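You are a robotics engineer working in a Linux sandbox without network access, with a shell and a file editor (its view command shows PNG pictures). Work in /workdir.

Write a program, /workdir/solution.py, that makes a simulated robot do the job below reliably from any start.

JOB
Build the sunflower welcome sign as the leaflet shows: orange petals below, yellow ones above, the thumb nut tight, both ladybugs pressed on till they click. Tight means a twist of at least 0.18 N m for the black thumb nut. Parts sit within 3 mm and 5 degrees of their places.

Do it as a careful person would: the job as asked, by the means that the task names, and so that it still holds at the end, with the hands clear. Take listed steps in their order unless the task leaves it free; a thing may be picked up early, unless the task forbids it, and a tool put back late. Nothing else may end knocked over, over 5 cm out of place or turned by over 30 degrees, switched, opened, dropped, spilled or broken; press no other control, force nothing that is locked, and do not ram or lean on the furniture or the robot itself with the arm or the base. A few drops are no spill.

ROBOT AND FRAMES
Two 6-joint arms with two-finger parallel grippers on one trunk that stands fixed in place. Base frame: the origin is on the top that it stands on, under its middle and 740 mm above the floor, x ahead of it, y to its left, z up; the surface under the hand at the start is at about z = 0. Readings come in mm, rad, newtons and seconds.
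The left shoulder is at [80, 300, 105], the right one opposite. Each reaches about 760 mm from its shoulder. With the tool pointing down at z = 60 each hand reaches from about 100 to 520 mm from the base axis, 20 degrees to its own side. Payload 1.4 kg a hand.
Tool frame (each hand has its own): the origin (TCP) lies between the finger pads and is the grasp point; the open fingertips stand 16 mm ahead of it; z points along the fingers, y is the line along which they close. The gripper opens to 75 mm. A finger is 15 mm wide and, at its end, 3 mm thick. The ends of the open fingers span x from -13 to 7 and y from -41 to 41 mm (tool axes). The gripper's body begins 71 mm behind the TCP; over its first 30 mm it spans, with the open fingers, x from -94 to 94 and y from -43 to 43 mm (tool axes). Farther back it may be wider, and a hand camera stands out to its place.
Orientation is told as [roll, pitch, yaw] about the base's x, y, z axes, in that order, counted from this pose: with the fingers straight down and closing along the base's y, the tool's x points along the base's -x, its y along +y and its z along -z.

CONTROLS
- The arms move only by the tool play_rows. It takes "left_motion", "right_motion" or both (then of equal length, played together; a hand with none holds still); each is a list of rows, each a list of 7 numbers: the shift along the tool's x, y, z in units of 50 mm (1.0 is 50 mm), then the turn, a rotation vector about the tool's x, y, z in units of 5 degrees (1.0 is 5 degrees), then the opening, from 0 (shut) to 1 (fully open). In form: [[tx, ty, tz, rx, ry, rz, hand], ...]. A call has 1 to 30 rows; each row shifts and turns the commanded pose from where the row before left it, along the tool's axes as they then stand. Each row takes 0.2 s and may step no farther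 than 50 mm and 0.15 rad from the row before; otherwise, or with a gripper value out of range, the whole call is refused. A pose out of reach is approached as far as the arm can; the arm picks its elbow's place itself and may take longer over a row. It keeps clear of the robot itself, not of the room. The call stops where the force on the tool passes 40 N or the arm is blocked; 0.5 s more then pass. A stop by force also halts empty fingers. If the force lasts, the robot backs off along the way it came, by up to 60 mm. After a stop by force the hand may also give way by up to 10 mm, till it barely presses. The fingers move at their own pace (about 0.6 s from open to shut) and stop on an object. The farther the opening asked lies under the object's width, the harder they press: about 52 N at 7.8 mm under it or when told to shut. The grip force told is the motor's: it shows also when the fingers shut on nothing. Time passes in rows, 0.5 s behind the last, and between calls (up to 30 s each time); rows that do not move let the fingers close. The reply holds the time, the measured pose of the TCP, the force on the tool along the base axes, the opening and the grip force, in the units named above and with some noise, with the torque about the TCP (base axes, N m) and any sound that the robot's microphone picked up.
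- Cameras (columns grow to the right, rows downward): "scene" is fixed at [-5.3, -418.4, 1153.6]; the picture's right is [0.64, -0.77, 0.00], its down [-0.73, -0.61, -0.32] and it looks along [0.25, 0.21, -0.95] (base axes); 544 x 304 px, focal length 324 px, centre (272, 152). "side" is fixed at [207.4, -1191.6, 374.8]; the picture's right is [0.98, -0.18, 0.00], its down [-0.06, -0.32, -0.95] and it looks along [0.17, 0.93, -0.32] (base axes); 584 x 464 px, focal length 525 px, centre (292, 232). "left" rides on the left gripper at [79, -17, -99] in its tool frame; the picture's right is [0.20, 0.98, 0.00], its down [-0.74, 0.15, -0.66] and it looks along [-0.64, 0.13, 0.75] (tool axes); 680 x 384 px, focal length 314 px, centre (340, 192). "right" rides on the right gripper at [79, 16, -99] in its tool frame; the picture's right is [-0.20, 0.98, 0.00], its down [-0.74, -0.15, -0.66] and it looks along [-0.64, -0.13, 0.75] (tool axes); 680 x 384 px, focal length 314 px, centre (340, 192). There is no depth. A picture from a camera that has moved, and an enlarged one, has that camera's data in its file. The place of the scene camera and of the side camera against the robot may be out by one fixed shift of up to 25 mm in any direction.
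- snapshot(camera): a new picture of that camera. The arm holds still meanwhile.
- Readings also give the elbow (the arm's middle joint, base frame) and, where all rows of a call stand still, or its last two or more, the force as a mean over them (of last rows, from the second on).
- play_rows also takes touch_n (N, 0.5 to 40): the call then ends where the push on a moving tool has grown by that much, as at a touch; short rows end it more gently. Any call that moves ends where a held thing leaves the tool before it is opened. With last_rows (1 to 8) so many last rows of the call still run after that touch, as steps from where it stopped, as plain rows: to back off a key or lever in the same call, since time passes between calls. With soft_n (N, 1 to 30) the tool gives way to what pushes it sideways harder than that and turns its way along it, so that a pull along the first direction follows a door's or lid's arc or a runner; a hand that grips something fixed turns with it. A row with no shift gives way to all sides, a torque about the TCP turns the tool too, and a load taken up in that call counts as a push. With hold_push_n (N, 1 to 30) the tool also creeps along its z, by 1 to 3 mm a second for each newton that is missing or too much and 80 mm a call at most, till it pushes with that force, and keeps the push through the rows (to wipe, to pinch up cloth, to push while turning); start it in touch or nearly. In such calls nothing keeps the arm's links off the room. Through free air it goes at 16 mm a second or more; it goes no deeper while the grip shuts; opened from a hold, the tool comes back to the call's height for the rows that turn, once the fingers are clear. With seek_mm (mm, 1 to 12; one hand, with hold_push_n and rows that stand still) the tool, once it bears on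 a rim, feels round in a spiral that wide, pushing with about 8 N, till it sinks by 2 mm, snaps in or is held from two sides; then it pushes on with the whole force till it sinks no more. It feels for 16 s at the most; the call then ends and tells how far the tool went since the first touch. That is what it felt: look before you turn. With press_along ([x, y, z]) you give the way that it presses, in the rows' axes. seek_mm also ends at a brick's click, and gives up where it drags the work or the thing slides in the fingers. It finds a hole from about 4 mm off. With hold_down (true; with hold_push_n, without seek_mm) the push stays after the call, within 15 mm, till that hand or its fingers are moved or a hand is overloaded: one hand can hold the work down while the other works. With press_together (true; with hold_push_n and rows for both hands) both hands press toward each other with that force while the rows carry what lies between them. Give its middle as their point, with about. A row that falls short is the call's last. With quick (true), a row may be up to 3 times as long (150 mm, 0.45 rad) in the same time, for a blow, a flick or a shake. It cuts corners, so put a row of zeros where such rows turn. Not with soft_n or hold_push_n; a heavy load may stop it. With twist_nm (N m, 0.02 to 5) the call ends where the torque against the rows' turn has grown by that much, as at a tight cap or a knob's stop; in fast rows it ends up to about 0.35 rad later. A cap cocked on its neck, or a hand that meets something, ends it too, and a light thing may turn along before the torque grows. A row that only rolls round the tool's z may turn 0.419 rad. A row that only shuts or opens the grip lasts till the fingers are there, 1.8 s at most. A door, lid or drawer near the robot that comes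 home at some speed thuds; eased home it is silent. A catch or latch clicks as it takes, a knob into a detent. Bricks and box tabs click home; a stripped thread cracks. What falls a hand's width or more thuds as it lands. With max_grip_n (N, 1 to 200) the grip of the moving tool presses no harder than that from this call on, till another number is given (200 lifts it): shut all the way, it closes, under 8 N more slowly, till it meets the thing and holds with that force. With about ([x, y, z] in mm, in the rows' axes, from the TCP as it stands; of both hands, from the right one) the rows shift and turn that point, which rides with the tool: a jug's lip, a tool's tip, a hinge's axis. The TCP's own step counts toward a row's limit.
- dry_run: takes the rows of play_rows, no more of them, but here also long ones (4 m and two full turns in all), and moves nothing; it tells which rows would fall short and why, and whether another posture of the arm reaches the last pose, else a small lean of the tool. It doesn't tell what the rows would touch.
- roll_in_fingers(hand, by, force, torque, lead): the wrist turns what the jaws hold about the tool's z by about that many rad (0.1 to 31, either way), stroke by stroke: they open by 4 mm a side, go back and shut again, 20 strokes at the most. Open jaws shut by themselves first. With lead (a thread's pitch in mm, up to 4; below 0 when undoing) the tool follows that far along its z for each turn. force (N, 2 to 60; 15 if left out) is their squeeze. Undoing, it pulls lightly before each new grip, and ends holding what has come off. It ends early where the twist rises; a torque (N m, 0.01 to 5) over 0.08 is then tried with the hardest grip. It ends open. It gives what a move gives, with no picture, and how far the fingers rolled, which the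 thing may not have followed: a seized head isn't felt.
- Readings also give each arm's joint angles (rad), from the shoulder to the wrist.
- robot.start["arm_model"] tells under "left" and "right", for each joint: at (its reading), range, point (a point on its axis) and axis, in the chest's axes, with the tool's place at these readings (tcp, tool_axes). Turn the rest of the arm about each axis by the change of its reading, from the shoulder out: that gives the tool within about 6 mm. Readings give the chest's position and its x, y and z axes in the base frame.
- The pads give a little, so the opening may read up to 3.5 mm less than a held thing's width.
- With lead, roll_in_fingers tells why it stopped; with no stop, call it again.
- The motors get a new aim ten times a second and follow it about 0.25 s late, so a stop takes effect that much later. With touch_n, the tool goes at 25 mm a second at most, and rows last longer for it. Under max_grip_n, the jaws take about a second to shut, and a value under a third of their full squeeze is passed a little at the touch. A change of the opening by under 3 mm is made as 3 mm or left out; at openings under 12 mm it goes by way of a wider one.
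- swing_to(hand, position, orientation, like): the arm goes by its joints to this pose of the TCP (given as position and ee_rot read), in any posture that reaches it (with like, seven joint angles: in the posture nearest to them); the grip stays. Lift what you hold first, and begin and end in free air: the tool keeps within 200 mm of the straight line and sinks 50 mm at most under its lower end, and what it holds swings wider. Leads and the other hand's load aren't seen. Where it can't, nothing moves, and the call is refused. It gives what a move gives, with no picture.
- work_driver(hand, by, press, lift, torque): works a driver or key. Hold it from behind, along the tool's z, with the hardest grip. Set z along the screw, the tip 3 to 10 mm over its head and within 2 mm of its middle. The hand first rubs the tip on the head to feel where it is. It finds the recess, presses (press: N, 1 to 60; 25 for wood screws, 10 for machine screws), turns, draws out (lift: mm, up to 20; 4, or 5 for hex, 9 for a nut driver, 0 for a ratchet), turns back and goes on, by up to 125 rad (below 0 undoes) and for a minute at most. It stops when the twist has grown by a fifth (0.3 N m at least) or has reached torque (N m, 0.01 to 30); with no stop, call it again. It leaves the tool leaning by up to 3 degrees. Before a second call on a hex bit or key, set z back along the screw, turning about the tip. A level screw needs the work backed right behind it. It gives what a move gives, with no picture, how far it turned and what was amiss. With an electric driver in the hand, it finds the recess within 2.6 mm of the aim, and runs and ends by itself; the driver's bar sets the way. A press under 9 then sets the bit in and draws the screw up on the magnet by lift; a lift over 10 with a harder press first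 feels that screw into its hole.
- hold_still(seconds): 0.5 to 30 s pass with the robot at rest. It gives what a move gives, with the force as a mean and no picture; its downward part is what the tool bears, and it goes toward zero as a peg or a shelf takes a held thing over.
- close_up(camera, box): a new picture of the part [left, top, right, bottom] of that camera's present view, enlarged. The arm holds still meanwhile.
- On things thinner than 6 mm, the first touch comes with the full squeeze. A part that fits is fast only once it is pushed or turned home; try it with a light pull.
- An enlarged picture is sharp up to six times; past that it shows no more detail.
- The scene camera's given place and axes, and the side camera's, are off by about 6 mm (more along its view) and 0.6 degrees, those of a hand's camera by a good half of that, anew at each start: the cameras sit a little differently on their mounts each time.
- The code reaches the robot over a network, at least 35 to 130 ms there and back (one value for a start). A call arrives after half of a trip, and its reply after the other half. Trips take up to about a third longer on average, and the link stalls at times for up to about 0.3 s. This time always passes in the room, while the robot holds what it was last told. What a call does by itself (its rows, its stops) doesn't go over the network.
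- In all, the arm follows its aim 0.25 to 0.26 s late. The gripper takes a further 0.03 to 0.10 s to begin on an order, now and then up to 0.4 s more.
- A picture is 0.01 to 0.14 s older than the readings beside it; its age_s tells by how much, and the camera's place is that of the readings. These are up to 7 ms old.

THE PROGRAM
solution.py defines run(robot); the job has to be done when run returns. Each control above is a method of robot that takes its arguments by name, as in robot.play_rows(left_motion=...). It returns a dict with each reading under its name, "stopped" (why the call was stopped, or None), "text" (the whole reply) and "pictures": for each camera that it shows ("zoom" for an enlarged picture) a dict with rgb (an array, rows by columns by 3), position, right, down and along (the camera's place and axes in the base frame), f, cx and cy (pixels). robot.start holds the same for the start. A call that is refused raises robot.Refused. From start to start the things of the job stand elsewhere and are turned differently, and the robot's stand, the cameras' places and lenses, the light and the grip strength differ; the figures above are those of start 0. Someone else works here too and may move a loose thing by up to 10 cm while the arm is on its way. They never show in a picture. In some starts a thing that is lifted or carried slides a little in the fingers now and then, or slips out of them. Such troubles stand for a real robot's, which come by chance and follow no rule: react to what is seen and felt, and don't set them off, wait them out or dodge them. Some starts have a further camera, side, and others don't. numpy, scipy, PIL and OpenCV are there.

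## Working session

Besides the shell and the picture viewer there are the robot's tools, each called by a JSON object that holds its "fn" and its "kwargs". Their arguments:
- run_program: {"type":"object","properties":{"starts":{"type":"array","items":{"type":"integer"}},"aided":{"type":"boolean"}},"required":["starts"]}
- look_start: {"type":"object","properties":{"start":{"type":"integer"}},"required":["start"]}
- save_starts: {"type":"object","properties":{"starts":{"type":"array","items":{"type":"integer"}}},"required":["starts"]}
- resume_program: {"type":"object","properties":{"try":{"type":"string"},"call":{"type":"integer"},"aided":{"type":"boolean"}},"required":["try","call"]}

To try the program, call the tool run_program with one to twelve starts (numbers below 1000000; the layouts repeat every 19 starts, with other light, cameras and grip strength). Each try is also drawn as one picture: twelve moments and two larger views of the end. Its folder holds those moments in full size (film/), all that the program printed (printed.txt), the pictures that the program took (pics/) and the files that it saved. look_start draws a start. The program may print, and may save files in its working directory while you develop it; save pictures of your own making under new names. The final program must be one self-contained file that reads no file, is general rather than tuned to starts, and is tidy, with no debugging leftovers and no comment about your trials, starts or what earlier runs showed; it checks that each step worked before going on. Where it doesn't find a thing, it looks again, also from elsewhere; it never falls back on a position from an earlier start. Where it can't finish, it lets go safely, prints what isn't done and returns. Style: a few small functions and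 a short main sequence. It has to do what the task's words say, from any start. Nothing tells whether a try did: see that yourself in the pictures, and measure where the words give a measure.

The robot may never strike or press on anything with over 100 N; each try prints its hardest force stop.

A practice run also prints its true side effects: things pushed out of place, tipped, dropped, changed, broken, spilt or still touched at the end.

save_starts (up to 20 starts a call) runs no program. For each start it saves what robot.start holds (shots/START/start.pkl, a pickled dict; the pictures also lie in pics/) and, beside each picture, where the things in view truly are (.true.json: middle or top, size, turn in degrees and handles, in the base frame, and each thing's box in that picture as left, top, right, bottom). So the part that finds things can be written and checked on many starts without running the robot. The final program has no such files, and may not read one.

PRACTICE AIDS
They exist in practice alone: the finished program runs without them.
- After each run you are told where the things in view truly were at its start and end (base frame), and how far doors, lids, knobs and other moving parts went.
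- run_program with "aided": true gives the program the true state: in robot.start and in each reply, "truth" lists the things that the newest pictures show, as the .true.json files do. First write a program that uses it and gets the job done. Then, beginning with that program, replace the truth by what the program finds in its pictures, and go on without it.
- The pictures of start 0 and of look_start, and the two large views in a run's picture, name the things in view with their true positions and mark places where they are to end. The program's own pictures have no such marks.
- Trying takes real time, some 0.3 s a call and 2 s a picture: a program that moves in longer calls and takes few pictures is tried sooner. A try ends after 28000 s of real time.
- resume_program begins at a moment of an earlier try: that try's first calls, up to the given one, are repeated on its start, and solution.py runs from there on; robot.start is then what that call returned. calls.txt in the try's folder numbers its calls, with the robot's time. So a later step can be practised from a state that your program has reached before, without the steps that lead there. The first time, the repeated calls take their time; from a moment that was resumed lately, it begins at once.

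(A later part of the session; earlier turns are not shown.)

```bash
cd /workdir; cat src/b_vision.py
```

```text
# ---------------------------------------------------------------- pictures

FLAT = (12, 12, 0.1, 0.002, 0.002, 0.25)     # the spread of a part's pose: on the table,
ROUGH = (12, 12, 2.5, 0.002, 0.002, 0.25)    # the same while the camera's height is in doubt,
ANYHOW = (8, 8, 8, 0.2, 0.2, 0.25)           # and wherever it may have fallen
CELL = 2                                     # mm in one cell of the table's map
CORNER = np.array([-80, -980])               # x and y of its first cell
CELLS = np.dstack([*(CORNER[:, None, None] + CELL * np.indices((450, 800))), np.zeros((450, 800))])
# Shares of red, green and blue, how far gloss may pale them, the range of brightness, and the
# colours that this one is easily taken for.
COLOURS = {'blue': ((.34, .54, 1), .15, (.13, 2), ['grey']),
           'green': ((.39, 1, .28), .15, (.11, 2), ['grey']),
           'red': ((1, .17, .15), .15, (.16, 2), ['orange']),
           'orange': ((1, .45, .07), .28, (.3, 2), ['yellow', 'wood', 'red']),
           'yellow': ((1, .81, .08), .3, (.28, 2), ['orange', 'wood']),
           'wood': ((1, .79, .52), 0, (.25, 2), ['grey', 'yellow', 'orange']),
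           'brown': ((1, .56, .37), 0, (.08, .36), ['grey']),
           'black': ((1, .95, .9), 0, (.01, .17), ['grey']),
           'jet': ((1, .95, .9), 0, (.01, .17), ['grey']),
           'grey': ((1, 1, .99), 0, (.3, 2), ['black'])}


def table_colour(rgb):
    """The colour cast of a picture, taken from its pale pixels."""
    pixels = rgb[::4, ::4].reshape(-1, 3).astype(float)
    low, high = pixels.min(1), pixels.max(1)
    pale = pixels[(low > high / 2) & (high > 75) & (high < 245)]
    return np.median(pale / pale[:, 1:2], 0)


def unlikeness(rgb, cast):
    """For each colour, how far each pixel is from it."""
    smooth = cv2.GaussianBlur(rgb, (0, 0), 0.6) / np.float32(255 * cast) + 0.04
    light, result = smooth.max(2), {}
    for name, (shade, gloss, brightness, _) in COLOURS.items():
        off, to_white = smooth / light[..., None] - np.float32(shade), 1 - np.float32(shade)
        off -= (off @ to_white / (to_white @ to_white)).clip(0, gloss)[..., None] * to_white
        result[name] = norm(off, axis=2) + np.abs(np.log(light / light.clip(*brightness))) / 2
    return result


def sharp_scene(robot, zoom=3):
    """The scene camera's picture, put together from enlarged parts."""
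    whole = robot.start['pictures']['scene']
    size = np.array(whole['rgb'].shape[1::-1])
    sharp = dict(whole, **{key: zoom * whole[key] for key in ('f', 'cx', 'cy')})
    sharp['rgb'] = cv2.resize(whole['rgb'], None, fx=zoom, fy=zoom)
    for corner in np.column_stack(grid(range(zoom), range(zoom))):
        box = np.clip([size * corner // zoom - 2, size * (corner + 1) // zoom + 2], 0, size)
        part = robot.close_up(camera='scene', box=box.ravel().tolist())['pictures']['zoom']
        scale = sharp['f'] / part['f']
        shift = [sharp[key] - 0.5 - scale * (part[key] - 0.5) for key in ('cx', 'cy')]
        cv2.warpAffine(part['rgb'], np.c_[scale * np.eye(2), shift], (zoom * size).tolist(), sharp['rgb'],
                       borderMode=cv2.BORDER_TRANSPARENT)
    return sharp


def nominal_camera(picture):
    return frame(picture['position'], [picture['right'], picture['down'], picture['along']])


class View:
    """A picture, with the pose of its camera and the things that block its sight."""

    def __init__(self, picture, camera, cast):
        self.rgb, self.T = picture['rgb'].astype(np.float32), camera
        self.linear = (self.rgb / 255) ** 2.2       # blurred edges keep their place only in linear light
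        self.f, self.middle = picture['f'], np.array([picture['cx'], picture['cy']]) - 0.5
        self.size = np.array(self.rgb.shape[1::-1])
        self.unlike, self.blockers = unlikeness(self.rgb, cast), []

    def project(self, points):
        local = carry(inv(self.T), points)
        return self.f * local[..., :2] / np.maximum(local[..., 2:], 1) + self.middle

    def mask(self, colour):
        rivals = np.min([self.unlike[rival] for rival in COLOURS[colour][3]], 0)
        return np.uint8(self.unlike[colour] < rivals.clip(0, 0.33))

    def shows(self, pixels):
        return ((pixels > 3) & (pixels < self.size - 4)).all(-1)

    def sample(self, image, pixels):
        pixels = np.clip(pixels, -1, self.size).astype(np.float32)
        return cv2.remap(image, pixels, None, cv2.INTER_LINEAR, borderMode=cv2.BORDER_REPLICATE)

    def open_cells(self, known):
        """The cells of the table's map that the picture shows, and not at a grazing angle."""
        eye = self.T[:3, 3]
        cells = CELLS[::2, ::2].reshape(-1, 3)
        shown = self.shows(self.project(cells)) & (norm(cells - eye, axis=1) < 200 + 1.7 * eye[2])
        shown[shown] = ~hidden(cells[shown], eye, self.blockers + known)
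        shown = cv2.erode(shown.reshape(225, 400).astype(np.uint8), np.ones((3, 3)))
        return shown.repeat(2, 0).repeat(2, 1) > 0

    def shadow(self, kind, T):
        """For each solid, the outline of the cells that it hides."""
        eye = self.T[:3, 3]
        for solid in kind.solids:
            if solid.colour == kind.colour:
                rays = carry(T, solid.corners) - eye
                cells = (eye[:2] - rays[:, :2] * eye[2] / rays[:, 2:] - CORNER) / CELL
                yield cv2.convexHull(np.int32(cells[:, ::-1] * 16))[:, 0]


def paint(outlines):
    """Outlines (in sixteenths of a cell) as a small mask, and the cell of its corner."""
    outlines = list(outlines)
    corner = np.vstack(outlines).min(0) // 16
    mask = np.zeros((np.vstack(outlines).max(0) // 16 - corner + 2)[::-1], np.float32)
    for outline in outlines:
        cv2.fillConvexPoly(mask, outline - 16 * corner, 1, shift=4)
    return mask, corner[::-1]


def window(image, corner, size):
    """A piece of the table's map, with zeros beyond its border."""
    shift = np.float32([[1, 0, -corner[1]], [0, 1, -corner[0]]])
    return cv2.warpAffine(image, shift, tuple(int(n) for n in size[::-1]), flags=cv2.INTER_NEAREST)


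def best_match(view, kind, votes, cell, height):
    """The pose near this cell at which the kind covers the most votes, and their share."""
    eye = view.T[:3, 3]
    top = max(solid.centre[2] for solid in kind.solids if solid.colour == kind.colour) + height
    place = eye[:2] + (CORNER + CELL * cell - eye[:2]) * (1 - top / eye[2])
    reach, best = int(kind.solids[0].radius * 0.7 / CELL) + 2, (0, None)
    for turn in kind.turns:
        mask, corner = paint(view.shadow(kind, pose(*place, height, rz=turn)))
        area = window(votes, corner - reach, np.array(mask.shape) + 2 * reach)
        _, share, _, at = cv2.minMaxLoc(cv2.matchTemplate(area, mask, cv2.TM_CCORR) / mask.sum())
        if share > best[0]:
            shift = (np.array(at[::-1]) - reach) * CELL * (1 - top / eye[2])
            best = share, pose(*(place + shift), height, rz=turn)
    return best


def find(view, kind, shown, height=0, least=0.4):
    """The things of a kind that lie flat in the shown cells, roughly; their cells are struck off."""
    own = view.sample(view.mask(kind.colour), view.project(CELLS))
    own = cv2.morphologyEx(own, cv2.MORPH_CLOSE, np.ones((4, 4))) * shown
    count, _, stats, middles = cv2.connectedComponentsWithStats(own)
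    found, smallest = [], least * kind.solids[0].radius ** 2 / CELL ** 2
    for blob in 1 + np.argsort(-stats[1:, cv2.CC_STAT_AREA])[:16]:
        for _ in range(3 if stats[blob, cv2.CC_STAT_AREA] > smallest else 0):
            votes = np.float32(2.0 * own - 1) * shown
            share, T = best_match(view, kind, votes, middles[blob, ::-1], height)
            if share < least:
                break
            found.append(Thing(kind, T))
            found[-1].support = share
            for outline in view.shadow(kind, T):
                cv2.fillConvexPoly(shown.view(np.uint8), outline, 0, shift=4)
    return found


def share_shown(thing, shown):
    """The share of a part's footprint that lies in the shown cells."""
    cells = (carry(thing.T, footprint(thing.kind))[:, :2] - CORNER) // CELL
    return shown[tuple(np.clip(cells, 0, np.array(shown.shape) - 1).astype(int).T)].mean()


def both_ways(kind, poses):
    """The poses and, for a blade, the same with its tip to the other side."""
    return [T @ turn for turn in [pose(), pose(x=-10, rz=pi)][:1 + (kind in BLADES)] for T in poses]


def best_fit(views, kind, poses, known, spread, reaches):
    """Fits a thing of the kind from each of the poses; gives the one that the pictures bear out best."""
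    trials = [Thing(kind, T) for T in poses]
    for trial in trials:
        fit(views, [trial], known, [slack_of(trial, spread)], reaches)
    return max(trials, key=lambda trial: trial.support * trial.edges ** 0.2)


def find_parts(view, shown, known, expected):
    """All parts in the shown cells: those that stand out by colour, and those expected there."""
    left, eye = shown.copy(), view.T[:3, 3]
    found = [thing for kind in PARTS for thing in find(view, kind, left)]
    found += [Thing(thing.kind, thing.T) for thing in expected if share_shown(thing, shown) > 0.5
              and not any(t.kind is thing.kind and apart(thing.T, t.T)[0] < 25 for t in found)]
    for thing in found:
        reach = np.clip(8 * view.f / apart(view.T, thing.T)[0], 5, 16)
        T = best_fit([view], thing.kind, both_ways(thing.kind, [thing.T]), known, ROUGH, (reach, 5, 2)).T
        thing.T = pose(*(eye + (T[:3, 3] - eye) * eye[2] / (eye[2] - T[2, 3])), rz=twist(T)[5])
    return found


def colour_votes(view, colour, known, points):
    """For each point 1 where the picture shows the colour and no known thing explains that,
    -1 where it shows another colour, and else 0."""
    eye, pixels = view.T[:3, 3], view.project(points)
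    column, row = np.clip(pixels.round(), 0, view.size - 1).astype(int).T
    explained = hidden(eye + 3 * (points - eye), eye, known, colour)
    in_sight = view.shows(pixels) & ~hidden(points, eye, view.blockers + known)
    return in_sight * np.where(view.mask(colour)[row, column], ~explained, -1)


def find_stray(views, part, known, dice):
    """The best guess for a part that lies anyhow within a hand's width of its last known pose."""
    size, low = (66, 66, 26), np.r_[part.T[:2, 3] - 130, 0]
    points = low + 4 * np.indices(size).reshape(3, -1).T
    votes = sum(colour_votes(view, part.kind.colour, known, points) for view in views).reshape(size).astype(float)
    top = part.kind.solids[0].corners[:, 2].max()
    body = np.vstack([footprint(part.kind) + [0, 0, share * top] for share in (0.2, 0.7)])
    centre = points[gaussian_filter(votes, 2).argmax()]
    poses = pose(*centre, rz=ALL_ROUND) @ pose(z=-top / 2)
    for scatter in (1, 0.6, 0.3, 0.15):
        steps = dice.normal(0, scatter, (3000, 6)) * [12, 12, 8, 0.45, 0.45, 0.3]
        poses = poses[dice.integers(len(poses), size=3000)] @ pose(*steps.T)
        score = map_coordinates(votes, ((carry(poses, body) - low) / 4).T, order=1).mean(0)
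        poses = poses[np.argsort(-score * (poses[:, 2, 2] > -0.2))[:40]]
    return best_fit(views, part.kind, [part.T] + both_ways(part.kind, poses[:4]), known, ANYHOW, (14, 8, 4, 2))


def find_leaflet(view):
    """The pose at which the leaflet's lower rim is brightest against its surroundings, or None."""
    along, up = np.linspace(-205, 205, 15), np.linspace(15, 130, 7)
    light = np.log(view.rgb.min(2) + 20)
    x, y, turn = grid(np.arange(420, 800, 5), np.arange(-550, 250, 7), np.arange(-0.3, 0.31, 0.03))
    poses = pose(x, y, rz=turn)

    def rim(inset):
        points = [(0, y, inset) for y in along] + [(0, s * (215 - inset), z) for s in (1, -1) for z in up]
        pixels = view.project(carry(poses @ SHEET, np.array(points)))
        pixels = np.clip(pixels.round().astype(int), 0, view.size - 1)
        return light[pixels[..., 1], pixels[..., 0]]

    contrast = np.clip(rim(7) - rim(-7), -0.3, 0.3).mean(1)
    return poses[contrast.argmax()] if contrast.max() > 0.15 else None


class Slack:
    """A freedom to move about a centre that some things share, and how far it is likely used."""

    def __init__(self, centre, spread, things):
        self.centre, self.things, self.used = centre, things, np.zeros(6)
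        self.covariance = np.diag(np.square(spread))

    def move(self, step):
        self.used += step
        motion = self.centre @ pose(*step) @ inv(self.centre)
        for thing in self.things:
            thing.T = motion @ thing.T


def slack_of(thing, spread, riders=()):
    """A thing's own slack; a round thing does not show its turn."""
    return Slack(thing.T, (*spread[:5], spread[5] if len(thing.kind.turns) > 1 else 1e-5), [thing, *riders])


def outline(view, thing, scene):
    """The thing's outline as far as it shows against other colours: for each sample the point in
    the thing's frame, the pixel, the outward normal there, the length in pixels and the colour."""
    solids, eye = thing.kind.solids, view.T[:3, 3]
    edges = np.concatenate([solid.edges for solid in solids])
    colours = np.concatenate([np.full(len(solid.edges), solid.colour) for solid in solids])
    sight = (inv(thing.T) @ view.T)[:3, 3] - edges[:, 0]
    keep = (edges[:, 2:] @ sight[..., None]).prod((1, 2)) < 0
    keep[keep] = view.shows(view.project(carry(thing.T, edges[keep, 0])))
    keep[keep] = ~hidden(carry(thing.T, edges[keep, 0]), eye, scene)
    point, step, left, right = edges[keep].swapaxes(0, 1)
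    pixel, ahead, out = view.project(carry(thing.T, np.array(
        [point, point + step / 10, point + (left + right) / 10])))
    normal = (ahead - pixel)[:, ::-1] * [10, -10]
    length = norm(normal, axis=1) + 1e-9
    normal *= (np.sign((normal * (out - pixel)).sum(1)) / length)[:, None]
    beside = np.c_[(pixel + 2.5 * normal - view.middle) / view.f, np.ones(len(pixel))]
    colours, shows = colours[keep], np.ones(len(pixel), bool)
    for colour in set(colours):
        shows[colours == colour] = ~hidden(carry(view.T, 2000 * beside[colours == colour]), eye, scene, colour)
    return point[shows], pixel[shows], normal[shows], length[shows], colours[shows]


def edge_offsets(view, pixel, normal, colours, reach):
    """How far out along each normal the colour ends, in pixels; nan where it does not."""
    steps = np.arange(-reach - 3, reach + 3.1, 0.5)
    lines = pixel[:, None] + normal[:, None] * steps[:, None]
    slope, seen = (norm(gaussian_filter1d(view.sample(image, lines), 1.5, axis=1, order=1), axis=2)
                   for image in (view.linear, view.rgb))
    slope[colours == 'jet'] = seen[colours == 'jet']        # linear light would lose it in its own shadow
    unlike = np.zeros(slope.shape)
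    for colour in set(colours):
        unlike[colours == colour] = view.sample(view.unlike[colour], lines[colours == colour])
    inside, outside = np.roll(unlike, 4, 1), np.roll(unlike, -4, 1)
    peak = (slope >= np.roll(slope, 1, 1)) & (slope >= np.roll(slope, -1, 1)) & (np.abs(steps) <= reach)
    score = peak * (seen > 1.2) * (outside - inside - 0.08).clip(0, 0.4) * (0.6 - inside).clip(0, 0.3)
    score *= np.sqrt(seen) / (1 + (steps / reach) ** 2)
    rows, best = np.arange(len(pixel)), np.clip(score.argmax(1), 1, len(steps) - 2)
    a, b, c = (slope[rows, best + k] for k in (-1, 0, 1))
    offset = steps[best] + 0.25 * (a - c) / (a - 2 * b + c - 1e-9)
    return np.where(score[rows, best] > 0, offset, np.nan)


def fit(views, things, known, slacks, reaches, shared=0):
    """Uses the slacks to lay the things' outlines on the pictures' edges, which are sought within
    each of the reaches (pixels) in turn. shared adds to the covariance of the first two slacks.
    Gives the covariance that is left."""
    covariance = block_diag(*[slack.covariance for slack in slacks])
    covariance[:12, :12] += shared
    for reach in reaches:
        matches = []
        for thing in things:
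            thing.edges = met = 0
            for view in views:
                point, pixel, normal, length, colours = outline(view, thing, things + known + view.blockers)
                if len(point):
                    offset = edge_offsets(view, pixel, normal, colours, reach)
                    ok, target = ~np.isnan(offset), (pixel * normal).sum(1) + offset
                    matches.append((view, thing, point[ok], normal[ok], target[ok], length[ok]))
                    thing.edges, met = thing.edges + length.sum(), met + length[np.abs(offset) < 1.2].sum()
            thing.support = met / max(thing.edges, 1)
        for tolerance in (reach / 2, reach / 3, reach / 4):
            left = adjust(matches, slacks, inv(covariance), tolerance)
    return left


def adjust(matches, slacks, stiffness, tolerance):
    """One robust least-squares step of the slacks; gives their covariance."""
    A, b = stiffness, stiffness @ np.concatenate([slack.used for slack in slacks])
    for view, thing, point, normal, target, length in matches:
        points = carry(thing.T, point)
        miss, *moved = (view.project(points + 0.01 * np.eye(4, 3, -1)[:, None]) * normal).sum(2) - target
        slope = (np.array(moved) - miss).T / 0.01
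        J = np.zeros((len(miss), len(slacks), 6))
        for k, slack in enumerate(slacks):
            sense = (thing in slack.things) - (view in slack.things)
            if sense:
                lever, local = carry(inv(slack.centre), points), slope @ slack.centre[:3, :3]
                J[:, k] = sense * np.hstack([local, np.cross(lever, local)])
        J = J.reshape(len(miss), len(b))
        weight = np.minimum(length, 4) / (2 + 2 * tolerance ** 2) / (1 + (miss / tolerance) ** 2) ** 2
        A, b = A + J.T @ (J * weight[:, None]), b + J.T @ (miss * weight)
    for slack, step in zip(slacks, -np.linalg.solve(A, b).reshape(-1, 6)):
        slack.move(step)
    return inv(A)
```

```bash
cd /workdir; cat src/c_arm.py
```

```text
# ---------------------------------------------------------------- the arms

DOWN = pose(ry=pi)                                          # the tool, fingers down
ROW = np.array([50] * 3 + [pi / 36] * 3)                    # the units of a row
FRICTION = np.array([10, 22, -20, 17, 17, -16]) / 1000      # how far each joint may stick
FADE = np.linspace(1.4, 0.6, 8)                             # a shake that dies away
BACK = pose(z=-45)                                          # from a grasp to where the hand looks at it


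class Arm:
    """One arm. Postures are joint readings; calibration turns them into true poses."""

    def __init__(self, robot, side):
        self.robot, self.side = robot, side
        model = {key: np.array(value) for key, value in robot.start['arm_model'][side].items()}
        chest = frame(robot.start['chest position'], robot.start['chest axes'])
        self.moving = np.ptp(model['range'], axis=1) > 0.1
        self.rest, self.limits = model['at'][self.moving], model['range'][self.moving].T
        self.pivots = carry(chest, model['point'][self.moving])
        axes = model['axis'][self.moving] @ chest[:3, :3].T
        self.axes = axes / norm(axes, axis=1)[:, None]
        upper, fore = np.diff(self.pivots[1:4], axis=0)
        self.limits[0, 2] = self.rest[2] - np.arccos(upper @ fore / norm(upper) / norm(fore)) + 0.28   # never straight
        self.screws = np.zeros((6, 4, 4))
        self.screws[:, :3, :3] = np.cross(np.eye(3), self.axes[:, None])
        self.screws[:, :3, 3] = np.cross(self.pivots, self.axes)
        self.home = chest @ frame(model['tcp'], model['tool_axes'])
        self.base = pose(*self.pivots[0, :2])
        self.bias = np.zeros(14)        # what the joints' readings lack, the tool's shift and turn, the base's lean
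        self.error = pose()             # what else the last picture showed amiss
        self.sag = np.zeros(6)          # the readings less the command, at rest
        self.refused = []               # postures in which it would meet the robot
        self.opening, self.held, self.grip = 75, None, None     # grip: the held part in the tool's frame
        self.calibrated = False
        self.read(robot.start)
        picture = robot.start['pictures'][side]
        self.mount = inv(self.flange(self.q)) @ nominal_camera(picture)
        self.cast = table_colour(picture['rgb'])
        self.sight = View(picture, self.mount, self.cast)       # the camera in the tool's frame
        self.lookouts = self.high_postures()
        self.fresh = np.ones(len(self.lookouts))
        self.anchor()

    def links(self, q):
        turns = (q - self.rest)[..., None, None]
        joints = np.eye(4) + np.sin(turns) * self.screws + (1 - np.cos(turns)) * (self.screws @ self.screws)
        for k in range(1, 6):
            joints[..., k, :, :] = joints[..., k - 1, :, :] @ joints[..., k, :, :]
        return joints

    def flange(self, q):
        """The tool's pose as the robot reads it."""
        return self.links(q)[..., 5, :, :] @ self.home

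    def stance(self, bias):
        """How the whole arm truly stands against its readings."""
        return self.error @ self.base @ pose(0, 0, 0, *bias[..., 12:].T) @ inv(self.base)

    def tool(self, q, change=0):
        """The tool's true pose."""
        bias = self.bias + change
        return self.stance(bias) @ self.flange(q + bias[..., :6]) @ pose(*bias[..., 6:12].T)

    def radius(self, T):
        """How far a pose lies from the arm's upright axis."""
        return norm(T[..., :2, 3] - self.base[:2, 3], axis=-1)

    def bearing(self, T):
        return np.arctan2(T[..., 1, 3] - self.base[1, 3], T[..., 0, 3] - self.base[0, 3])

    def joints_for(self, T, seed):
        """The joint angles that bring the flange nearest to T, and whether they get it there."""
        q = seed + np.zeros(T.shape[:-2] + (6,))
        for _ in range(20):
            links = self.links(q)
            now, turned = links[..., 5, :, :] @ self.home, links[..., :3, :3]
            axes = (turned @ self.axes[..., None])[..., 0]
            levers = now[..., None, :3, 3] - (turned @ self.pivots[..., None])[..., 0] - links[..., :3, 3]
            J = np.concatenate([np.cross(axes, levers), 200 * axes], -1)
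            swing = np.cross(now[..., :3, :3], T[..., :3, :3], axis=-2).sum(-1)
            miss = np.concatenate([(T - now)[..., :3, 3], 100 * swing], -1)
            if (np.abs(miss) < 0.01).all():
                break
            step = np.linalg.solve(J @ J.swapaxes(-1, -2) + 50 * np.eye(6), J @ miss[..., None])[..., 0]
            step /= np.maximum(1, 2 * np.abs(step).max(-1, keepdims=True))
            q = np.clip(q + step, self.limits[0] - 0.1, self.limits[1] + 0.1)
        return q, (norm(miss, axis=-1) < 0.5) & (np.abs((T - now)[..., :3, :3]).max((-1, -2)) < 0.1)

    def solve(self, T, seed=None, margin=0.07):
        """The posture that puts the tool at T, and whether there is one."""
        if seed is None:
            seed = self.rest + self.bearing(T)[..., None] * np.eye(6)[0] * self.axes[0, 2]
        q, ok = self.joints_for(inv(self.stance(self.bias)) @ T @ inv(pose(*self.bias[6:12])), seed + self.bias[:6])
        q = q - self.bias[:6]
        return q, ok & ((q > self.limits[0] + margin) & (q < self.limits[1] - margin)).all(-1)

    def high_postures(self):
        """Many postures from which the camera overlooks some of the table."""
        low, high = (-2.2, 210, 70, -0.5, -0.25, -1.8), (2.2, 520, 170, 0.3, 0.25, 1.8)
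        bearing, radius, z, pitch, lean, roll = np.random.default_rng(0).uniform(low, high, (3000, 6)).T
        tools = self.base @ pose(rz=bearing) @ pose(radius, 0, z, lean, pitch) @ pose(rz=roll) @ DOWN
        q, ok = self.solve(tools, margin=0.12)
        return q[ok & ((self.tool(q) @ self.mount)[:, 2, 3] > 170)]

    def sees(self, q, points):
        """Whether the camera would have each point in near and open sight from each posture."""
        local = carry(inv(self.tool(q)), points)
        pixels = self.sight.project(local)
        clear = (pixels[..., 1] < 150) | (np.abs(pixels[..., 0] - 340) > 265)
        between = (np.abs(local[..., 1] - self.mount[1, 3]) < 0.16 * (local[..., 2] + 99)) & (pixels[..., 1] < 300)
        return self.sight.shows(pixels) & (clear | between) & (norm(local, axis=-1) < 400)

    def read(self, reply):
        turn = Rotation.from_euler('xyz', reply[self.side + '_ee_rot']).as_rotvec()
        seed = np.array(reply[self.side + '_joint angles'])[self.moving]
        self.width, self.reply = reply[self.side + '_width'], reply
        self.follow(pose(*reply[self.side + '_position'], *turn) @ DOWN, seed)
        if self.held and any(sound in reply['text'].partition('heard:')[2] for sound in ('snap', 'click')):
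            self.held.clicked = True

    def follow(self, flange, seed):
        self.q = self.joints_for(flange, seed)[0]
        if self.held:
            self.held.T = self.tool(self.q) @ self.grip

    def anchor(self):
        """Commands the posture that the arm is in, so that later rows start from a known pose."""
        self.command = np.clip(self.q, self.limits[0] + 0.02, self.limits[1] - 0.02)
        T = self.flange(self.command)
        turn = Rotation.from_matrix((T @ DOWN)[:3, :3]).as_euler('xyz')
        with suppress(self.robot.Refused):
            self.read(self.robot.swing_to(hand=self.side, position=T[:3, 3].tolist(), orientation=turn.tolist(),
                                          like=self.reply[self.side + '_joint angles']))

    def rows(self, path):
        poses = self.flange(np.vstack([self.command, path]))
        steps = twist(inv(poses[:-1]) @ poses[1:]) / ROW
        return {self.side + '_motion': [[*row, self.opening / 75] for row in steps.tolist()]}

    def allowed(self, path):
        """Whether the robot would follow the path without meeting itself."""
        sparse = path[np.unique(np.linspace(0, len(path) - 1, 12).round().astype(int))]
        return 'short' not in self.robot.dry_run(**self.rows(sparse))['text']

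    def play(self, path, **limits):
        """Follows the postures; tells whether a twist ended that early."""
        for first in range(0, len(path), 30):
            self.read(self.robot.play_rows(**self.rows(path[first:first + 30]), **limits))
            self.command, reason = path[first:first + 30][-1], self.reply['stopped']
            if 'out of reach' in self.reply['text']:
                self.refused.append(self.command)
                reason = reason or 'the arm fell short'
            if reason:
                self.anchor()
                if 'twist' in reason:
                    return True
                raise Setback(reason)
        return False

    def line(self, start, end):
        """Postures from start to end, a row apart."""
        probes = self.flange(np.linspace(start, end, 11))
        shift, turn = apart(probes[:-1], probes[1:])
        return np.linspace(start, end, int(10 * max(shift.max() / 35, turn.max() / 0.12)) + 2)[1:]

    def straight(self, T, stride):
        """Postures along the straight way of the tool to T, a stride apart."""
        start = self.tool(self.command + self.sag)
        shift, turn = apart(start, T)
        steps = np.linspace(0, twist(inv(start) @ T), int(max(shift / stride, turn / 0.03)) + 2)[1:]
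        path, ok = self.solve(start @ pose(*steps.T), self.q, margin=0.03)
        if not ok.all():
            raise Setback('the way is out of reach')
        return path

    def shake_along(self, path, fade):
        """Follows the postures with a shake that keeps the joints from sticking, and lets that die away."""
        strength = np.r_[np.full(len(path) - 1, 1.1), fade]
        path = np.vstack([path[:-1], path[[-1] * len(fade)]])
        load = max(1, self.radius(self.tool(path[-1])) / 370)
        shake = FRICTION * [1, load, load, 1, 1, 1] * (strength * (-1) ** np.arange(len(path))[::-1])[:, None]
        self.play(np.vstack([np.repeat(path + shake, 2, 0), path[-1:]]) - self.sag)

    def glide(self, T, stride=6, fade=FADE):
        """Moves the tool straight to T."""
        self.shake_along(self.straight(T, stride), fade)

    def settle(self, T, within=np.inf):
        """Glides to T in free air, again if it ends too far off, and notes how far the joints sag there."""
        for _ in range(3):
            self.glide(T)
            self.sag = np.clip(0.4 * self.sag + 0.6 * (self.q - self.command), -0.02, 0.02)
            if apart(T, self.tool(self.q))[0] < within:
                return

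    def lift(self, height=25):
        """Draws the tool straight up or, where it does not reach there, back along its axis."""
        tool = self.tool(self.q)
        for T in (pose(z=height) @ tool, pose(z=height / 2) @ tool @ pose(z=-height), tool @ BACK):
            if self.solve(T, self.q, margin=0.04)[1]:
                return self.glide(T, 12, FADE[-2:])

    def press(self, force, **more):
        """Pushes straight down with the force."""
        rows, down = self.rows(np.array([self.command] * 20)), -self.tool(self.q)[2, :3]
        self.read(self.robot.play_rows(**rows, hold_push_n=force, press_along=down.tolist(), **more))
        self.anchor()

    def set_opening(self, opening, **limits):
        if min(opening, 75) != self.opening:
            self.opening = min(opening, 75)
            self.play(np.array([self.command] * 3), **limits)

    def view(self):
        picture = self.robot.snapshot(camera=self.side)['pictures'][self.side]
        self.error = pose()
        self.follow(nominal_camera(picture) @ inv(self.mount), self.q)
        return View(picture, self.tool(self.q) @ self.sight.T, self.cast)

    def gripper(self):
        return Thing(Kind('gripper', 'black', fingers(self.width) + gripper_body(self.width)), self.tool(self.q))

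    def body(self):
        """The whole arm, generously, as something that blocks the sight."""
        joints = carry(self.links(self.q + self.bias[:6]), self.pivots[:, None])
        cube = np.column_stack(grid(*[(-48, 48)] * 3))
        centres, radii = self.spheres(self.q, self.width)
        hand = centres[:, None] + cube * (radii[:, None, None] + 15) / 55
        pieces = [joints[1:3] + cube, joints[2:4] + cube, np.vstack([joints[3:] + cube, hand])]
        return Thing(Kind('arm', None, [Solid(None, piece.reshape(-1, 3)) for piece in pieces], None), pose())

    def find_fingers(self):
        """Measures where the camera sits against the open fingers; tells whether they were seen well."""
        view, gripper = self.view(), self.gripper()
        fit([view], [gripper], [], [Slack(gripper.T, (4, 4, 4, 0.004, 0.004, 0.004), [gripper])], (18, 9, 4, 2, 2))
        if gripper.support > 0.7:
            self.sight.T = inv(gripper.T) @ view.T
        return gripper.support > 0.7

    def spheres(self, q, opening, load=True):
        """Centres and radii of spheres that cover the hand, its camera, the wrist and the load."""
        z, across, face, side = grid([15.6, 12, 8, 3, -3, -11, -22, -35], np.linspace(0, 1, 5), (0, 1), (1, -1))
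        far, thick = (np.interp(z, [-35, -10.7, 15.6], row) for row in ([-51, -28, -4], [18, 7.4, 2.8]))
        tips = np.c_[7 + (far - 7) * across, side * (opening / 2 + face * thick * (1 - 0.7 * across)), z, 0 * z]
        x, y = grid([-88, -60, -30, 0], np.array([-1, -0.5, 0, 0.5, 1]) * (opening / 2 + 22))
        body = np.c_[x, y, np.where(np.abs(y) > opening / 2, -54, -76), np.full(len(x), 18)]
        balls = np.vstack([tips, body, (88, self.mount[1, 3], -112, 27), (40, 8, -116, 18), (-44, 0, -120, 40)])
        if load and self.held:
            underside = carry(self.grip, footprint(self.held.kind))
            balls = np.vstack([balls, np.c_[underside, np.zeros(len(underside))]])
        wrist = carry(self.links(q + self.bias[:6])[..., 4, :, :] @ self.home, np.array([[-112, 0, -163]]))
        return np.concatenate([carry(self.tool(q), balls[:, :3]), wrist], -2), np.r_[balls[:, 3], 52]

    def room(self, q, opening, things, load=True):
        """How far the hand stays from the table and the things in these postures, up to 30 mm."""
        centres, radii = self.spheres(q, opening, load)
        return (np.minimum(clearance(centres, things, radii + 30), centres[..., 2]) - radii).min(-1)
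```

```bash
cd /workdir; cat src/d_bench.py
```

```text
# ---------------------------------------------------------------- what is on the table

SEATED = (0.3, 0.3, 0.15, 0.003, 0.003, 0.015)      # spreads: a part on its pegs,
DOUBTFUL = (3, 3, 3, 0.08, 0.08, 0.1)               # a part that may have missed them,
HELD = (3, 1, 1.5, 0.02, 0.05, 0.05)                # a part in the fingers,
RESTING = (0.4, 0.4, 0.03, 2e-4, 2e-4, 0.002)       # the board since the last picture,
CALIBRATED = (1, 1, 1, 0.003, 0.003, 0.003)         # a hand against its calibration,
BIAS = np.array([0.025] * 6 + [1] * 3 + [0.005] * 3 + [0.015] * 2)     # an arm that is not calibrated yet
SPOTS = CELLS[5::10, 5::10].reshape(-1, 3)
TABLE = Thing(None, pose())


class Bench:
    """The two arms and what is known of the things around them."""

    def __init__(self, robot):
        self.robot = robot
        self.arms = [Arm(robot, 'right'), Arm(robot, 'left')]
        self.fixed = [Thing(TRUNK, pose())]
        self.board, self.board_lost = None, True
        self.placed, self.loose = [], []            # the parts on their pegs, and those flat on the table
        self.strays, self.lost = [], None           # a part that is neither, and one that has to be sought
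        self.glimpses = []                          # colours on the table that no flat part explains
        self.extent = np.array([arm.base[:2, 3] for arm in self.arms])
        self.unseen = np.ones(len(SPOTS))           # how much each spot is worth a look
        self.doubt = np.diag(np.r_[BIAS, BIAS, 0, 0, 0] ** 2)   # of both biases and the board's x, y and turn
        self.scene_error, self.dice, self.setbacks = pose(), np.random.default_rng(0), 0

    def sign(self):
        return [self.board] + self.placed if self.board else []

    def things(self):
        return self.fixed + self.sign() + self.loose + self.strays

    def on_table(self, points):
        """Whether the points lie among the arms' bases and all that has been seen on the table."""
        sides = ConvexHull(self.extent).equations
        return (points[:, :2] @ sides[:, :2].T + sides[:, 2] < 0).all(1)

    def route(self, arm, goal):
        """A free path to the posture, no higher than it has to be; None if there is none."""
        ends, tall = np.array([arm.command, goal]), self.things() + [Thing(CLUTTER, pose())]
        least, tools, paths = min(arm.room(ends, arm.width, self.things()).min(), 15), arm.tool(ends), []
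        for rise in (0, 20, 40, 65, 95, 130):
            above, ok = arm.solve(pose(z=rise) @ tools, ends)
            up, over = np.where(ok[:, None], above, ends - np.outer(rise / arm.radius(tools), np.eye(6)[1]))
            legs = [arm.line(arm.command, up), arm.line(up, over), arm.line(over, goal)]
            if len(legs[1]) == 1 or arm.room(np.linspace(up, over, 4 * len(legs[1])), arm.width, tall).min() > 18:
                room = arm.room(np.vstack(legs), arm.width, self.things()).min()
                paths.append((room, np.vstack([np.vstack([leg, leg[-1:]]) for leg in legs] if rise else legs[1])))
                if room > least - 3:
                    break
        room, path = max(paths, key=lambda choice: choice[0], default=(-np.inf, None))
        return path if room > min(least - 3, 3) else None

    def go(self, arm, goal, then=None):
        """Moves the arm to a posture, unless that or the one to follow cannot be reached."""
        for other in self.arms:
            if other is not arm:
                self.park(other)
        path = self.route(arm, goal - arm.sag)
        if path is None or not arm.allowed(path if then is None else np.vstack([path, then])):
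            return False
        arm.play(np.vstack([path, path[-1:]]))
        return True

    def park(self, arm, bearing=1.1):
        """Swings the arm out to its own side."""
        goal = arm.solve(arm.base @ pose(rz=np.sign(arm.base[1, 3]) * bearing) @ pose(270, 0, 135) @ DOWN)[0]
        if np.abs(arm.command - goal).max() > 0.1:
            path = self.route(arm, goal)
            if path is None:
                raise Setback(f'the {arm.side} arm has no free way')
            arm.play(path)

    def overlook(self, arms, points, worth=1):
        """Moves one of the arms to a fresh place from which it sees many of the points; gives that arm."""
        choices = []
        for arm in arms:
            gain = (arm.sees(arm.lookouts, points) * worth).sum(1) * arm.fresh
            gain *= 1 - 0.1 * np.abs(arm.lookouts - arm.q).max(1)
            choices += [(gain[k], arm, k) for k in np.argsort(-gain)[:60]]
        for _, arm, k in sorted(choices, key=lambda choice: -choice[0]):
            q, arm.fresh[k] = arm.lookouts[k], 0.2
            if arm.room(q, arm.width, self.things()) > 25 and self.go(arm, q):
                arm.fresh = np.minimum(arm.fresh, 0.2 + norm((arm.lookouts - q) * [0.4, 1, 1, 1, 2, 0.6], axis=1))
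                return arm
        raise Setback('there is no place to look from')

    def look(self, arm):
        """Takes a picture, corrects the poses of the hand and of all things that it shows, and gives it."""
        view, gripper = arm.view(), arm.gripper()
        view.blockers = [gripper] + self.fixed + [other.body() for other in self.arms if other is not arm]
        held = [arm.held] if arm.held else []
        known, effect = self.sign() + self.strays + held, self.effect(arm)
        before, shared = [thing.T for thing in known], effect @ self.doubt @ effect.T
        slacks = [Slack(gripper.T, CALIBRATED, [view, gripper] + held), slack_of(self.board, RESTING, self.placed)]
        slacks += [slack_of(thing, spread, thing.riders) for things, spread in (
            (self.placed, SEATED), (self.strays, DOUBTFUL), (held, HELD)) for thing in things]
        fit([view], known, [], slacks, (45, 30, 20, 12, 6) if shared.max() > 40 else (12, 6), shared)
        shown = view.open_cells(known)
        found = find_parts(view, shown, known, self.loose)
        slacks += [slack_of(thing, FLAT) for thing in found]
        left = fit([view], known + found, [], slacks, (8, 4, 2, 2), shared)
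        if self.board.edges < 100 or self.board.support > 0.5:
            self.learn(effect, shared + block_diag(*[slack.covariance for slack in slacks[:2]]),
                       np.r_[slacks[0].used, slacks[1].used], left[:12, :12])
        else:
            for thing, T in zip(self.sign(), before):
                thing.T = T
        arm.error = gripper.T @ inv(arm.tool(arm.q))
        if held:
            arm.grip = inv(gripper.T) @ arm.held.T
        self.remember(found, shown)
        if self.board.edges > 300 and self.board.support < 0.4:
            self.board_lost = True
            raise Setback('the board is not where it was')
        return view

    def effect(self, arm):
        """How the slacks of the hand and the board follow from the values that are in doubt."""
        effect, first = np.zeros((12, 31)), 14 * self.arms.index(arm)
        effect[:6, first:first + 14] = twist(inv(arm.tool(arm.q)) @ arm.tool(arm.q, 1e-4 * np.eye(14))).T / 1e-4
        effect[[6, 7, 11], [28, 29, 30]] = 1
        return effect

    def learn(self, effect, expected, used, left):
        """Carries what a picture told about the two slacks over to the arms' calibration."""
        self.unsettle(RESTING[0], RESTING[5])
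        gain = self.doubt @ effect.T @ inv(expected)
        self.doubt += np.diag(np.r_[BIAS, BIAS, 0, 0, 0] / 60) ** 2 - gain @ (expected - left) @ gain.T
        for arm, change in zip(self.arms, (gain @ used)[:28].reshape(2, 14)):
            arm.bias += change

    def unsettle(self, shift, turn):
        """Notes that the board may have moved by about so much."""
        self.doubt[28:, 28:] += np.diag([shift, shift, turn]) ** 2

    def remember(self, found, shown):
        """Replaces the loose things in the shown cells by those found there."""
        sure = [thing for thing in found if thing.support > 0.55]
        self.glimpses += [thing for thing in found if thing not in sure]
        self.loose = sure + [thing for thing in self.loose if share_shown(thing, shown) < 0.8
                             and all(apart(thing.T, other.T)[0] > 22 for other in sure)]
        self.extent = np.vstack([self.extent] + [thing.T[:2, 3] for thing in sure + self.sign()[:1] + self.fixed])
        self.unseen[cv2.erode(shown.view(np.uint8), np.ones((15, 15)))[5::10, 5::10].ravel() > 0] = 0

    def survey(self, bearing):
        """Maps the table with the scene camera, the arms swung out to that bearing."""
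        for arm in self.arms:
            self.park(arm, bearing)
        picture = sharp_scene(self.robot)
        view = View(picture, self.scene_error @ nominal_camera(picture), table_colour(picture['rgb']))
        view.blockers = [arm.body() for arm in self.arms]
        if self.board_lost:
            self.find_board(view)
        aim = Slack(self.board.T, (20, 20, 20, 0.01, 0.01, 0.03), [view])
        fit([view], self.sign(), self.strays, [aim], (24, 12, 6, 3, 2))
        if self.board.support < 0.5:
            self.board_lost = True
            raise Setback('the board is not where it was')
        self.scene_error, leaflet = view.T @ inv(nominal_camera(picture)), find_leaflet(view)
        if leaflet is not None:
            self.fixed[1:] = [Thing(LEAFLET, leaflet)]
        known = self.fixed + self.sign() + self.strays
        shown = view.open_cells(known)
        found = find_parts(view, shown, known, self.loose)
        fit([view], found, known, [slack_of(thing, FLAT) for thing in found] or [aim], (2, 2))
        self.remember(found, shown)

    def find_board(self, view):
        """Finds the board wherever it lies, either way round, and moves the sign there."""
        rough = find(view, BOARD, view.open_cells([]), least=0.25)
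        if not rough:
            raise Setback('the board is not in sight')
        turns = rough[0].T @ pose(rz=[0, pi])
        if self.placed:
            turns = turns[[apart(turns, self.board.T)[1].argmin()]]
        board = best_fit([view], BOARD, turns, [], (20, 20, 15, 0.01, 0.01, 0.1), (30, 15, 8, 4, 2))
        self.board, (x, y, *_, turn) = self.board or board, twist(board.T)
        motion = pose(x, y, rz=turn) @ inv(self.board.T)
        for thing in self.sign():
            thing.T = motion @ thing.T
        self.doubt = block_diag(self.doubt[:28, :28], np.diag([18, 18, 0.03]) ** 2)

    def calibrate(self, arm, views):
        """Measures the board from several places, and with it the errors of the arm's readings."""
        marks = np.vstack([BOARD.solids[0].corners[::8]] + [solid.centre for solid in BOARD.solids[1:]])
        for _ in range(3 * views):
            self.overlook([arm], carry(self.board.T, marks))
            with suppress(Setback):
                self.look(arm)
            views -= self.board.support > 0.5
            if not views:
                return
        raise Setback(f'the {arm.side} camera does not get the board measured')

    def take_bearings(self):
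        """Finds the board afresh; the first time, it also calibrates the arms and maps all the table."""
        fresh = [arm for arm in self.arms if not arm.calibrated]
        for arm in fresh:
            for bearing in (1.1, 0.6, 1.5):
                if not arm.find_fingers():
                    self.park(arm, bearing)
                else:
                    break
        self.survey(1.1 + 0.4 * (self.setbacks % 3 == 2))
        for arm in fresh or self.arms[:1]:
            self.calibrate(arm, 1 if arm.calibrated else 4)
            arm.calibrated = True
        self.board_lost = False
        if fresh:
            self.survey(0.1)

    def hunt(self, part):
        """Looks from three places for a part that lies anyhow, about where it was last known to be."""
        marks = np.column_stack(grid([-60, 0, 60], [-60, 0, 60], [20])) + np.r_[part.T[:2, 3], 0]
        self.strays = []
        views = [self.look(self.overlook(self.arms, marks)) for _ in range(3)]
        guess = find_stray(views, part, self.things(), self.dice)
        if guess.support > 0.55 and guess.edges > 60:
            part.T, part.support = guess.T, guess.support
            self.strays = [part]

    def search(self, kind):
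        """Looks for a part of the kind: with the scene camera, then with the hands' cameras,
        and last wherever it may lie on top of something."""
        def found():
            return any(thing.kind is kind for thing in self.loose + self.strays)

        self.loose, self.strays, self.glimpses = [thing for thing in self.loose if thing.kind is not kind], [], []
        for bearing in (0.1, 1.1, 1.9):
            if not found():
                self.survey(bearing)
        for _ in range(6):
            if not found():
                worth = (self.unseen + 0.02) * self.on_table(SPOTS)
                arm = self.overlook(self.arms, SPOTS, worth * (clearance(SPOTS + [0, 0, 4], self.things(), 20) > 5))
                self.unseen[arm.sees(arm.q, SPOTS)] *= 0.3
                self.look(arm)
        hints = sorted((thing for thing in self.glimpses if thing.kind is kind), key=lambda thing: -thing.support)
        for part in hints[:2] + [Thing(kind, self.board.T @ pose(x, 0, 100)) for x in (-80, 80)]:
            if not found():
                self.hunt(part)
        if not found():
            raise Setback(f'no {kind.name} is in sight')
```

```bash
cd /workdir; cat src/e_job.py
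```

```text
# ---------------------------------------------------------------- choosing a way

# The leaflet's steps: the parts, what carries them, and their places on that.
STEPS = [(ORANGE, BOARD, FLOWER @ SIXTHS @ pose(69.85, 0, 16)),
         (STAR, BOARD, [POST @ pose(z=27)]),
         (YELLOW, STAR, SIXTHS @ pose(65.1, 0, 5.9)),
         (DISC, BOARD, [FLOWER @ pose(z=44)]),
         (NUT, BOARD, [FLOWER @ pose(z=72.5)]),
         (LEAF, BOARD, [at @ pose(0.2, 0, 16) for at in TALL_PEGS]),
         (BUG, BOARD, [pose(*at[:2, 3], 27.5) for at in TALL_PEGS])]
Take = namedtuple('Take', 'cost arm part grip opening')     # with opening 0 it is a tug
TIP = DOWN @ pose(-1.5, 0, -15.6)   # the tool, its fingertips at the origin
SPARE = 11                          # how much wider than a part the fingers open
CHEAP = 3.5                         # no detour over the table costs less
TUG = 90                            # how far a part out of reach is drawn nearer at a time


class Place(namedtuple('Place', 'carrier offset')):
    """A part's pose on something that carries it."""

    @property
    def T(self):
        return self.carrier.T @ self.offset


def open_places(bench, kind, carried_by, offsets):
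    """The places of a step that are still empty, in all the turns that the part allows."""
    carrier = next(thing for thing in bench.sign() if thing.kind is carried_by)
    taken = [thing.T for thing in bench.placed if thing.kind is kind]
    turns = symmetries(kind)[::6 if len(kind.turns) == 1 else 1]
    return [Place(carrier, offset @ turn) for offset in offsets for turn in turns
            if all(apart(carrier.T @ offset, T)[0] > 20 for T in taken)]


def grasp(kind, heading, tilt, along=0, up=0, lean=0):
    """The tool's pose, in a part's frame, with its fingertips at the sides of the part."""
    _, x, z = kind.grip
    middle = pose(x + along, 0, z + up + 4.5 * np.abs(np.sin(tilt)), rz=heading)
    return middle @ pose(x=4 * np.sin(tilt), rx=lean) @ pose(ry=-tilt) @ TIP


def grasps(kind):
    """The grasps that hold a part squarely."""
    headings = [0, pi] if kind in BLADES else np.arange(12) * pi / 6
    return grasp(kind, *grid(headings, [-0.4, -0.28, -0.15, 0, 0.2, 0.4, 0.55, 0.68]))


def rough_grasps(kind, opening, dice):
    """Many grasps that are good enough to fetch a part from far or from an awkward place, and their flaws."""
    heading, tilt, along, up, lean = dice.uniform((-1, -0.45, -1, 0, -1), (1, 0.8, 1, 1, 1), (4000, 5)).T
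    if kind in BLADES:
        askew, along = heading * (opening - kind.grip[0] - 6) / 30, along * 18
        heading = askew + pi * (np.arange(len(heading)) % 2)
    else:
        askew, along, heading = 0, along * 2, heading * pi
    lean = lean * 5 / opening
    flaw = 3 * np.abs(askew) + np.abs(along) / 10 + up + 6 * np.abs(lean)
    return grasp(kind, heading, tilt, along, 5 * up, lean), flaw


def rate(bench, arm, tools, opening, rise=None):
    """What it costs to bring the tool to each pose, along its axis or from so high above;
    inf where that cannot be done. After setbacks the costs are jumbled, so that other ways get tried."""
    cost = np.full(tools.shape[:-2], np.inf)
    fine = arm.radius(tools @ pose(z=-186)) < 610
    ends = [pose(z=4) @ tools[fine], tools[fine] @ BACK if rise is None else pose(z=rise) @ tools[fine]]
    q, ok = arm.solve(np.array(ends))
    ok &= q[..., 2] > arm.limits[0, 2] + (0.28 if rise else 0)
    for refused in arm.refused:
        ok &= np.abs(q[0] - refused)[:, :5].max(1) > 0.1
    fine[fine] = ok = ok.all(0) & (np.abs(q[0] - q[1]).max(1) < 0.8)
    if fine.any():
        q, tools = q[:, ok], tools[fine]
        room = arm.room(np.linspace(*q, 3), opening, bench.things(), load=False).min(0)
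        margin = np.minimum(q - arm.limits[0], arm.limits[1] - q).min((0, 2))
        radius = arm.radius(tools @ pose(z=-100))
        cost[fine] = np.where(room < 2.5, np.inf, 8 * (1 + tools[:, 2, 2]) + 0.3 * (5.5 - room).clip(0)
                              + 5 * (0.3 - margin).clip(0) + 8 * (0.85 - q[0, :, 2]).clip(0)
                              + (200 - radius).clip(0) / 20 + radius / 1000)
    return cost + bench.dice.uniform(0, max(bench.setbacks - 1, 0), cost.shape)


def seat_costs(bench, arm, kind, places, grips):
    """What it costs to seat a part in each of the places, held in each of the grips."""
    goals = np.array([place.T for place in places])
    return 2 * rate(bench, arm, goals[:, None] @ grips, kind.grip[0] + 6, kind.entry + 16)


def table_costs(bench, arm, kind, spots):
    """What it costs to take or leave a part at each of the spots, in each of its grasps."""
    return rate(bench, arm, spots[:, None] @ grasps(kind), kind.grip[0] + SPARE)


def free_of(things, kind, poses):
    """How far a part at each of the poses would stay from the things, up to 20 mm."""
    return clearance(carry(poses, footprint(kind) + [0, 0, 4]), things, 20).min(-1)


def free_spots(bench, kind):
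    """Many free poses for a part on the table."""
    x, y, turn = bench.dice.uniform((100, -700, -pi), (560, 400, pi), (4000, 3)).T
    poses = pose(x, y, rz=turn)
    poses = poses[bench.on_table(poses[:, :3, 3])]
    return poses[free_of(bench.things(), kind, poses) > 14]


def some_of(spots):
    """Those of the spots that lie between the arms, and a few of the others."""
    central = np.argsort(np.abs(spots[:, 1, 3]))[:70]
    return spots[np.union1d(central, np.arange(len(spots))[:50])]


def onward(tables, rest):
    """What it costs to bring a part on from each spot, from its table costs and the arms' rest."""
    return 2 + np.min([(tables[arm] + rest[arm]).min(1) for arm in tables], 0)


def prospects(bench, kind, places, detours):
    """For each arm and each grasp, the rest of the cost of seating a part so held."""
    rest = {arm: seat_costs(bench, arm, kind, places, grasps(kind)).min(0) for arm in bench.arms}
    if detours:
        spots = some_of(free_spots(bench, kind))
        tables = {arm: table_costs(bench, arm, kind, spots) for arm in bench.arms}
        for _ in range(detours):
            further = onward(tables, rest)[:, None]
            rest = {arm: np.minimum(rest[arm], (tables[arm] + further).min(0, initial=np.inf)) for arm in rest}
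    return rest


def best_take(bench, parts, grips, opening, rest):
    takes = [(rate(bench, arm, part.T @ grips, opening) + rest[arm], arm, part) for arm in bench.arms for part in parts]
    costs, arm, part = min(takes, key=lambda take: take[0].min())
    return Take(costs.min(), arm, part, grips[costs.argmin()], opening)


def towards(arm, part, length):
    """The motion that brings a part so much nearer to the arm."""
    return pose(*np.multiply.outer(arm.base[:2, 3] - part.T[:2, 3], length) / arm.radius(part.T))


def best_tug(bench, arm, part):
    """The best way to hook the shut fingers behind a part, so as to draw it nearer to the arm."""
    low, high = (-30, -40, -0.5, 0, -1.9), (60, 40, 0.5, 1.05, 1.9)
    out, side, heading, tilt, roll = bench.dice.uniform(low, high, (6000, 5)).T
    tips = pose(*part.T[:2, 3], rz=arm.bearing(part.T)) @ pose(out, side, 3, rz=heading)
    tools = tips @ pose(ry=-tilt) @ pose(rz=roll) @ TIP
    track = carry(towards(arm, part, np.linspace(8, 45, 6)), tips[:, :3, 3] + [0, 0, 2.5])
    bites = clearance(track, [part], 1).min(0) < -4.5
    tools, others = tools[bites], [thing for thing in bench.things() if thing is not part]
    costs = rate(bench, arm, tools, 0) + np.abs(side[bites]) / 6
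    pulls = towards(arm, part, np.linspace(0.2, 1, 6) * TUG)
    costs += (6 - free_of(others, part.kind, pulls @ part.T).min()).clip(0)
    for k in np.argsort(costs)[:20]:
        q, ok = arm.solve(pose(z=4) @ pulls @ tools[k])
        if ok.all() and arm.room(q, 0, others).min() > 0:
            return Take(costs[k], arm, part, inv(part.T) @ tools[k], 0)
    return Take(np.inf, arm, part, None, 0)


def choose_take(bench, kind, places):
    """The best way to pick up a part of the kind, a stray one first; None if there is none."""
    parts, width = bench.strays or [part for part in bench.loose if part.kind is kind], kind.grip[0]
    if not parts:
        return None
    for detours, enough in ((0, CHEAP), (2, np.inf)):
        take = best_take(bench, parts, grasps(kind), width + SPARE, prospects(bench, kind, places, detours))
        if take.cost < enough:
            return take
    for opening in (width + SPARE, min(width + 29, 74)):
        grips, flaw = rough_grasps(kind, opening, bench.dice)
        take = best_take(bench, parts, grips, opening, dict.fromkeys(bench.arms, flaw))
        if take.cost < np.inf and (bench.strays or bench.setbacks % 3 < 2):
            return take
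    take = min((best_tug(bench, arm, part) for arm in bench.arms for part in parts), key=lambda take: take.cost)
    return take if take.cost < np.inf else None


def choose_place(bench, arm, places):
    """Where the held part is to go: one of the places, or a spot on the table from which it gets there."""
    kind, grip = arm.held.kind, inv(arm.grip)
    costs = seat_costs(bench, arm, kind, places, grip[None])[:, 0] if places else np.zeros(0)
    if arm.held.support < 0.55:
        costs += np.inf
    if costs.min(initial=np.inf) < CHEAP - 1:
        return places[costs.argmin()]
    spots = free_spots(bench, kind)
    for drop in (0, 8, 16):
        fit_for = rate(bench, arm, pose(z=drop) @ spots @ grip, arm.width + SPARE) < np.inf
        if fit_for.any():
            spots = some_of(spots[fit_for])
            detour = rate(bench, arm, pose(z=drop) @ spots @ grip, arm.width + SPARE)
            if places:
                tables = {other: table_costs(bench, other, kind, spots) for other in bench.arms}
                detour += np.minimum(onward(tables, prospects(bench, kind, places, 1)), 20 + arm.radius(spots) / 50)
            places = places + [Place(TABLE, pose(z=drop) @ spot) for spot in spots]
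            costs = np.r_[costs, detour]
            break
    if costs.min(initial=np.inf) == np.inf:
        raise Setback(f'there is no place for the {kind.name}')
    return places[costs.argmin()]
```

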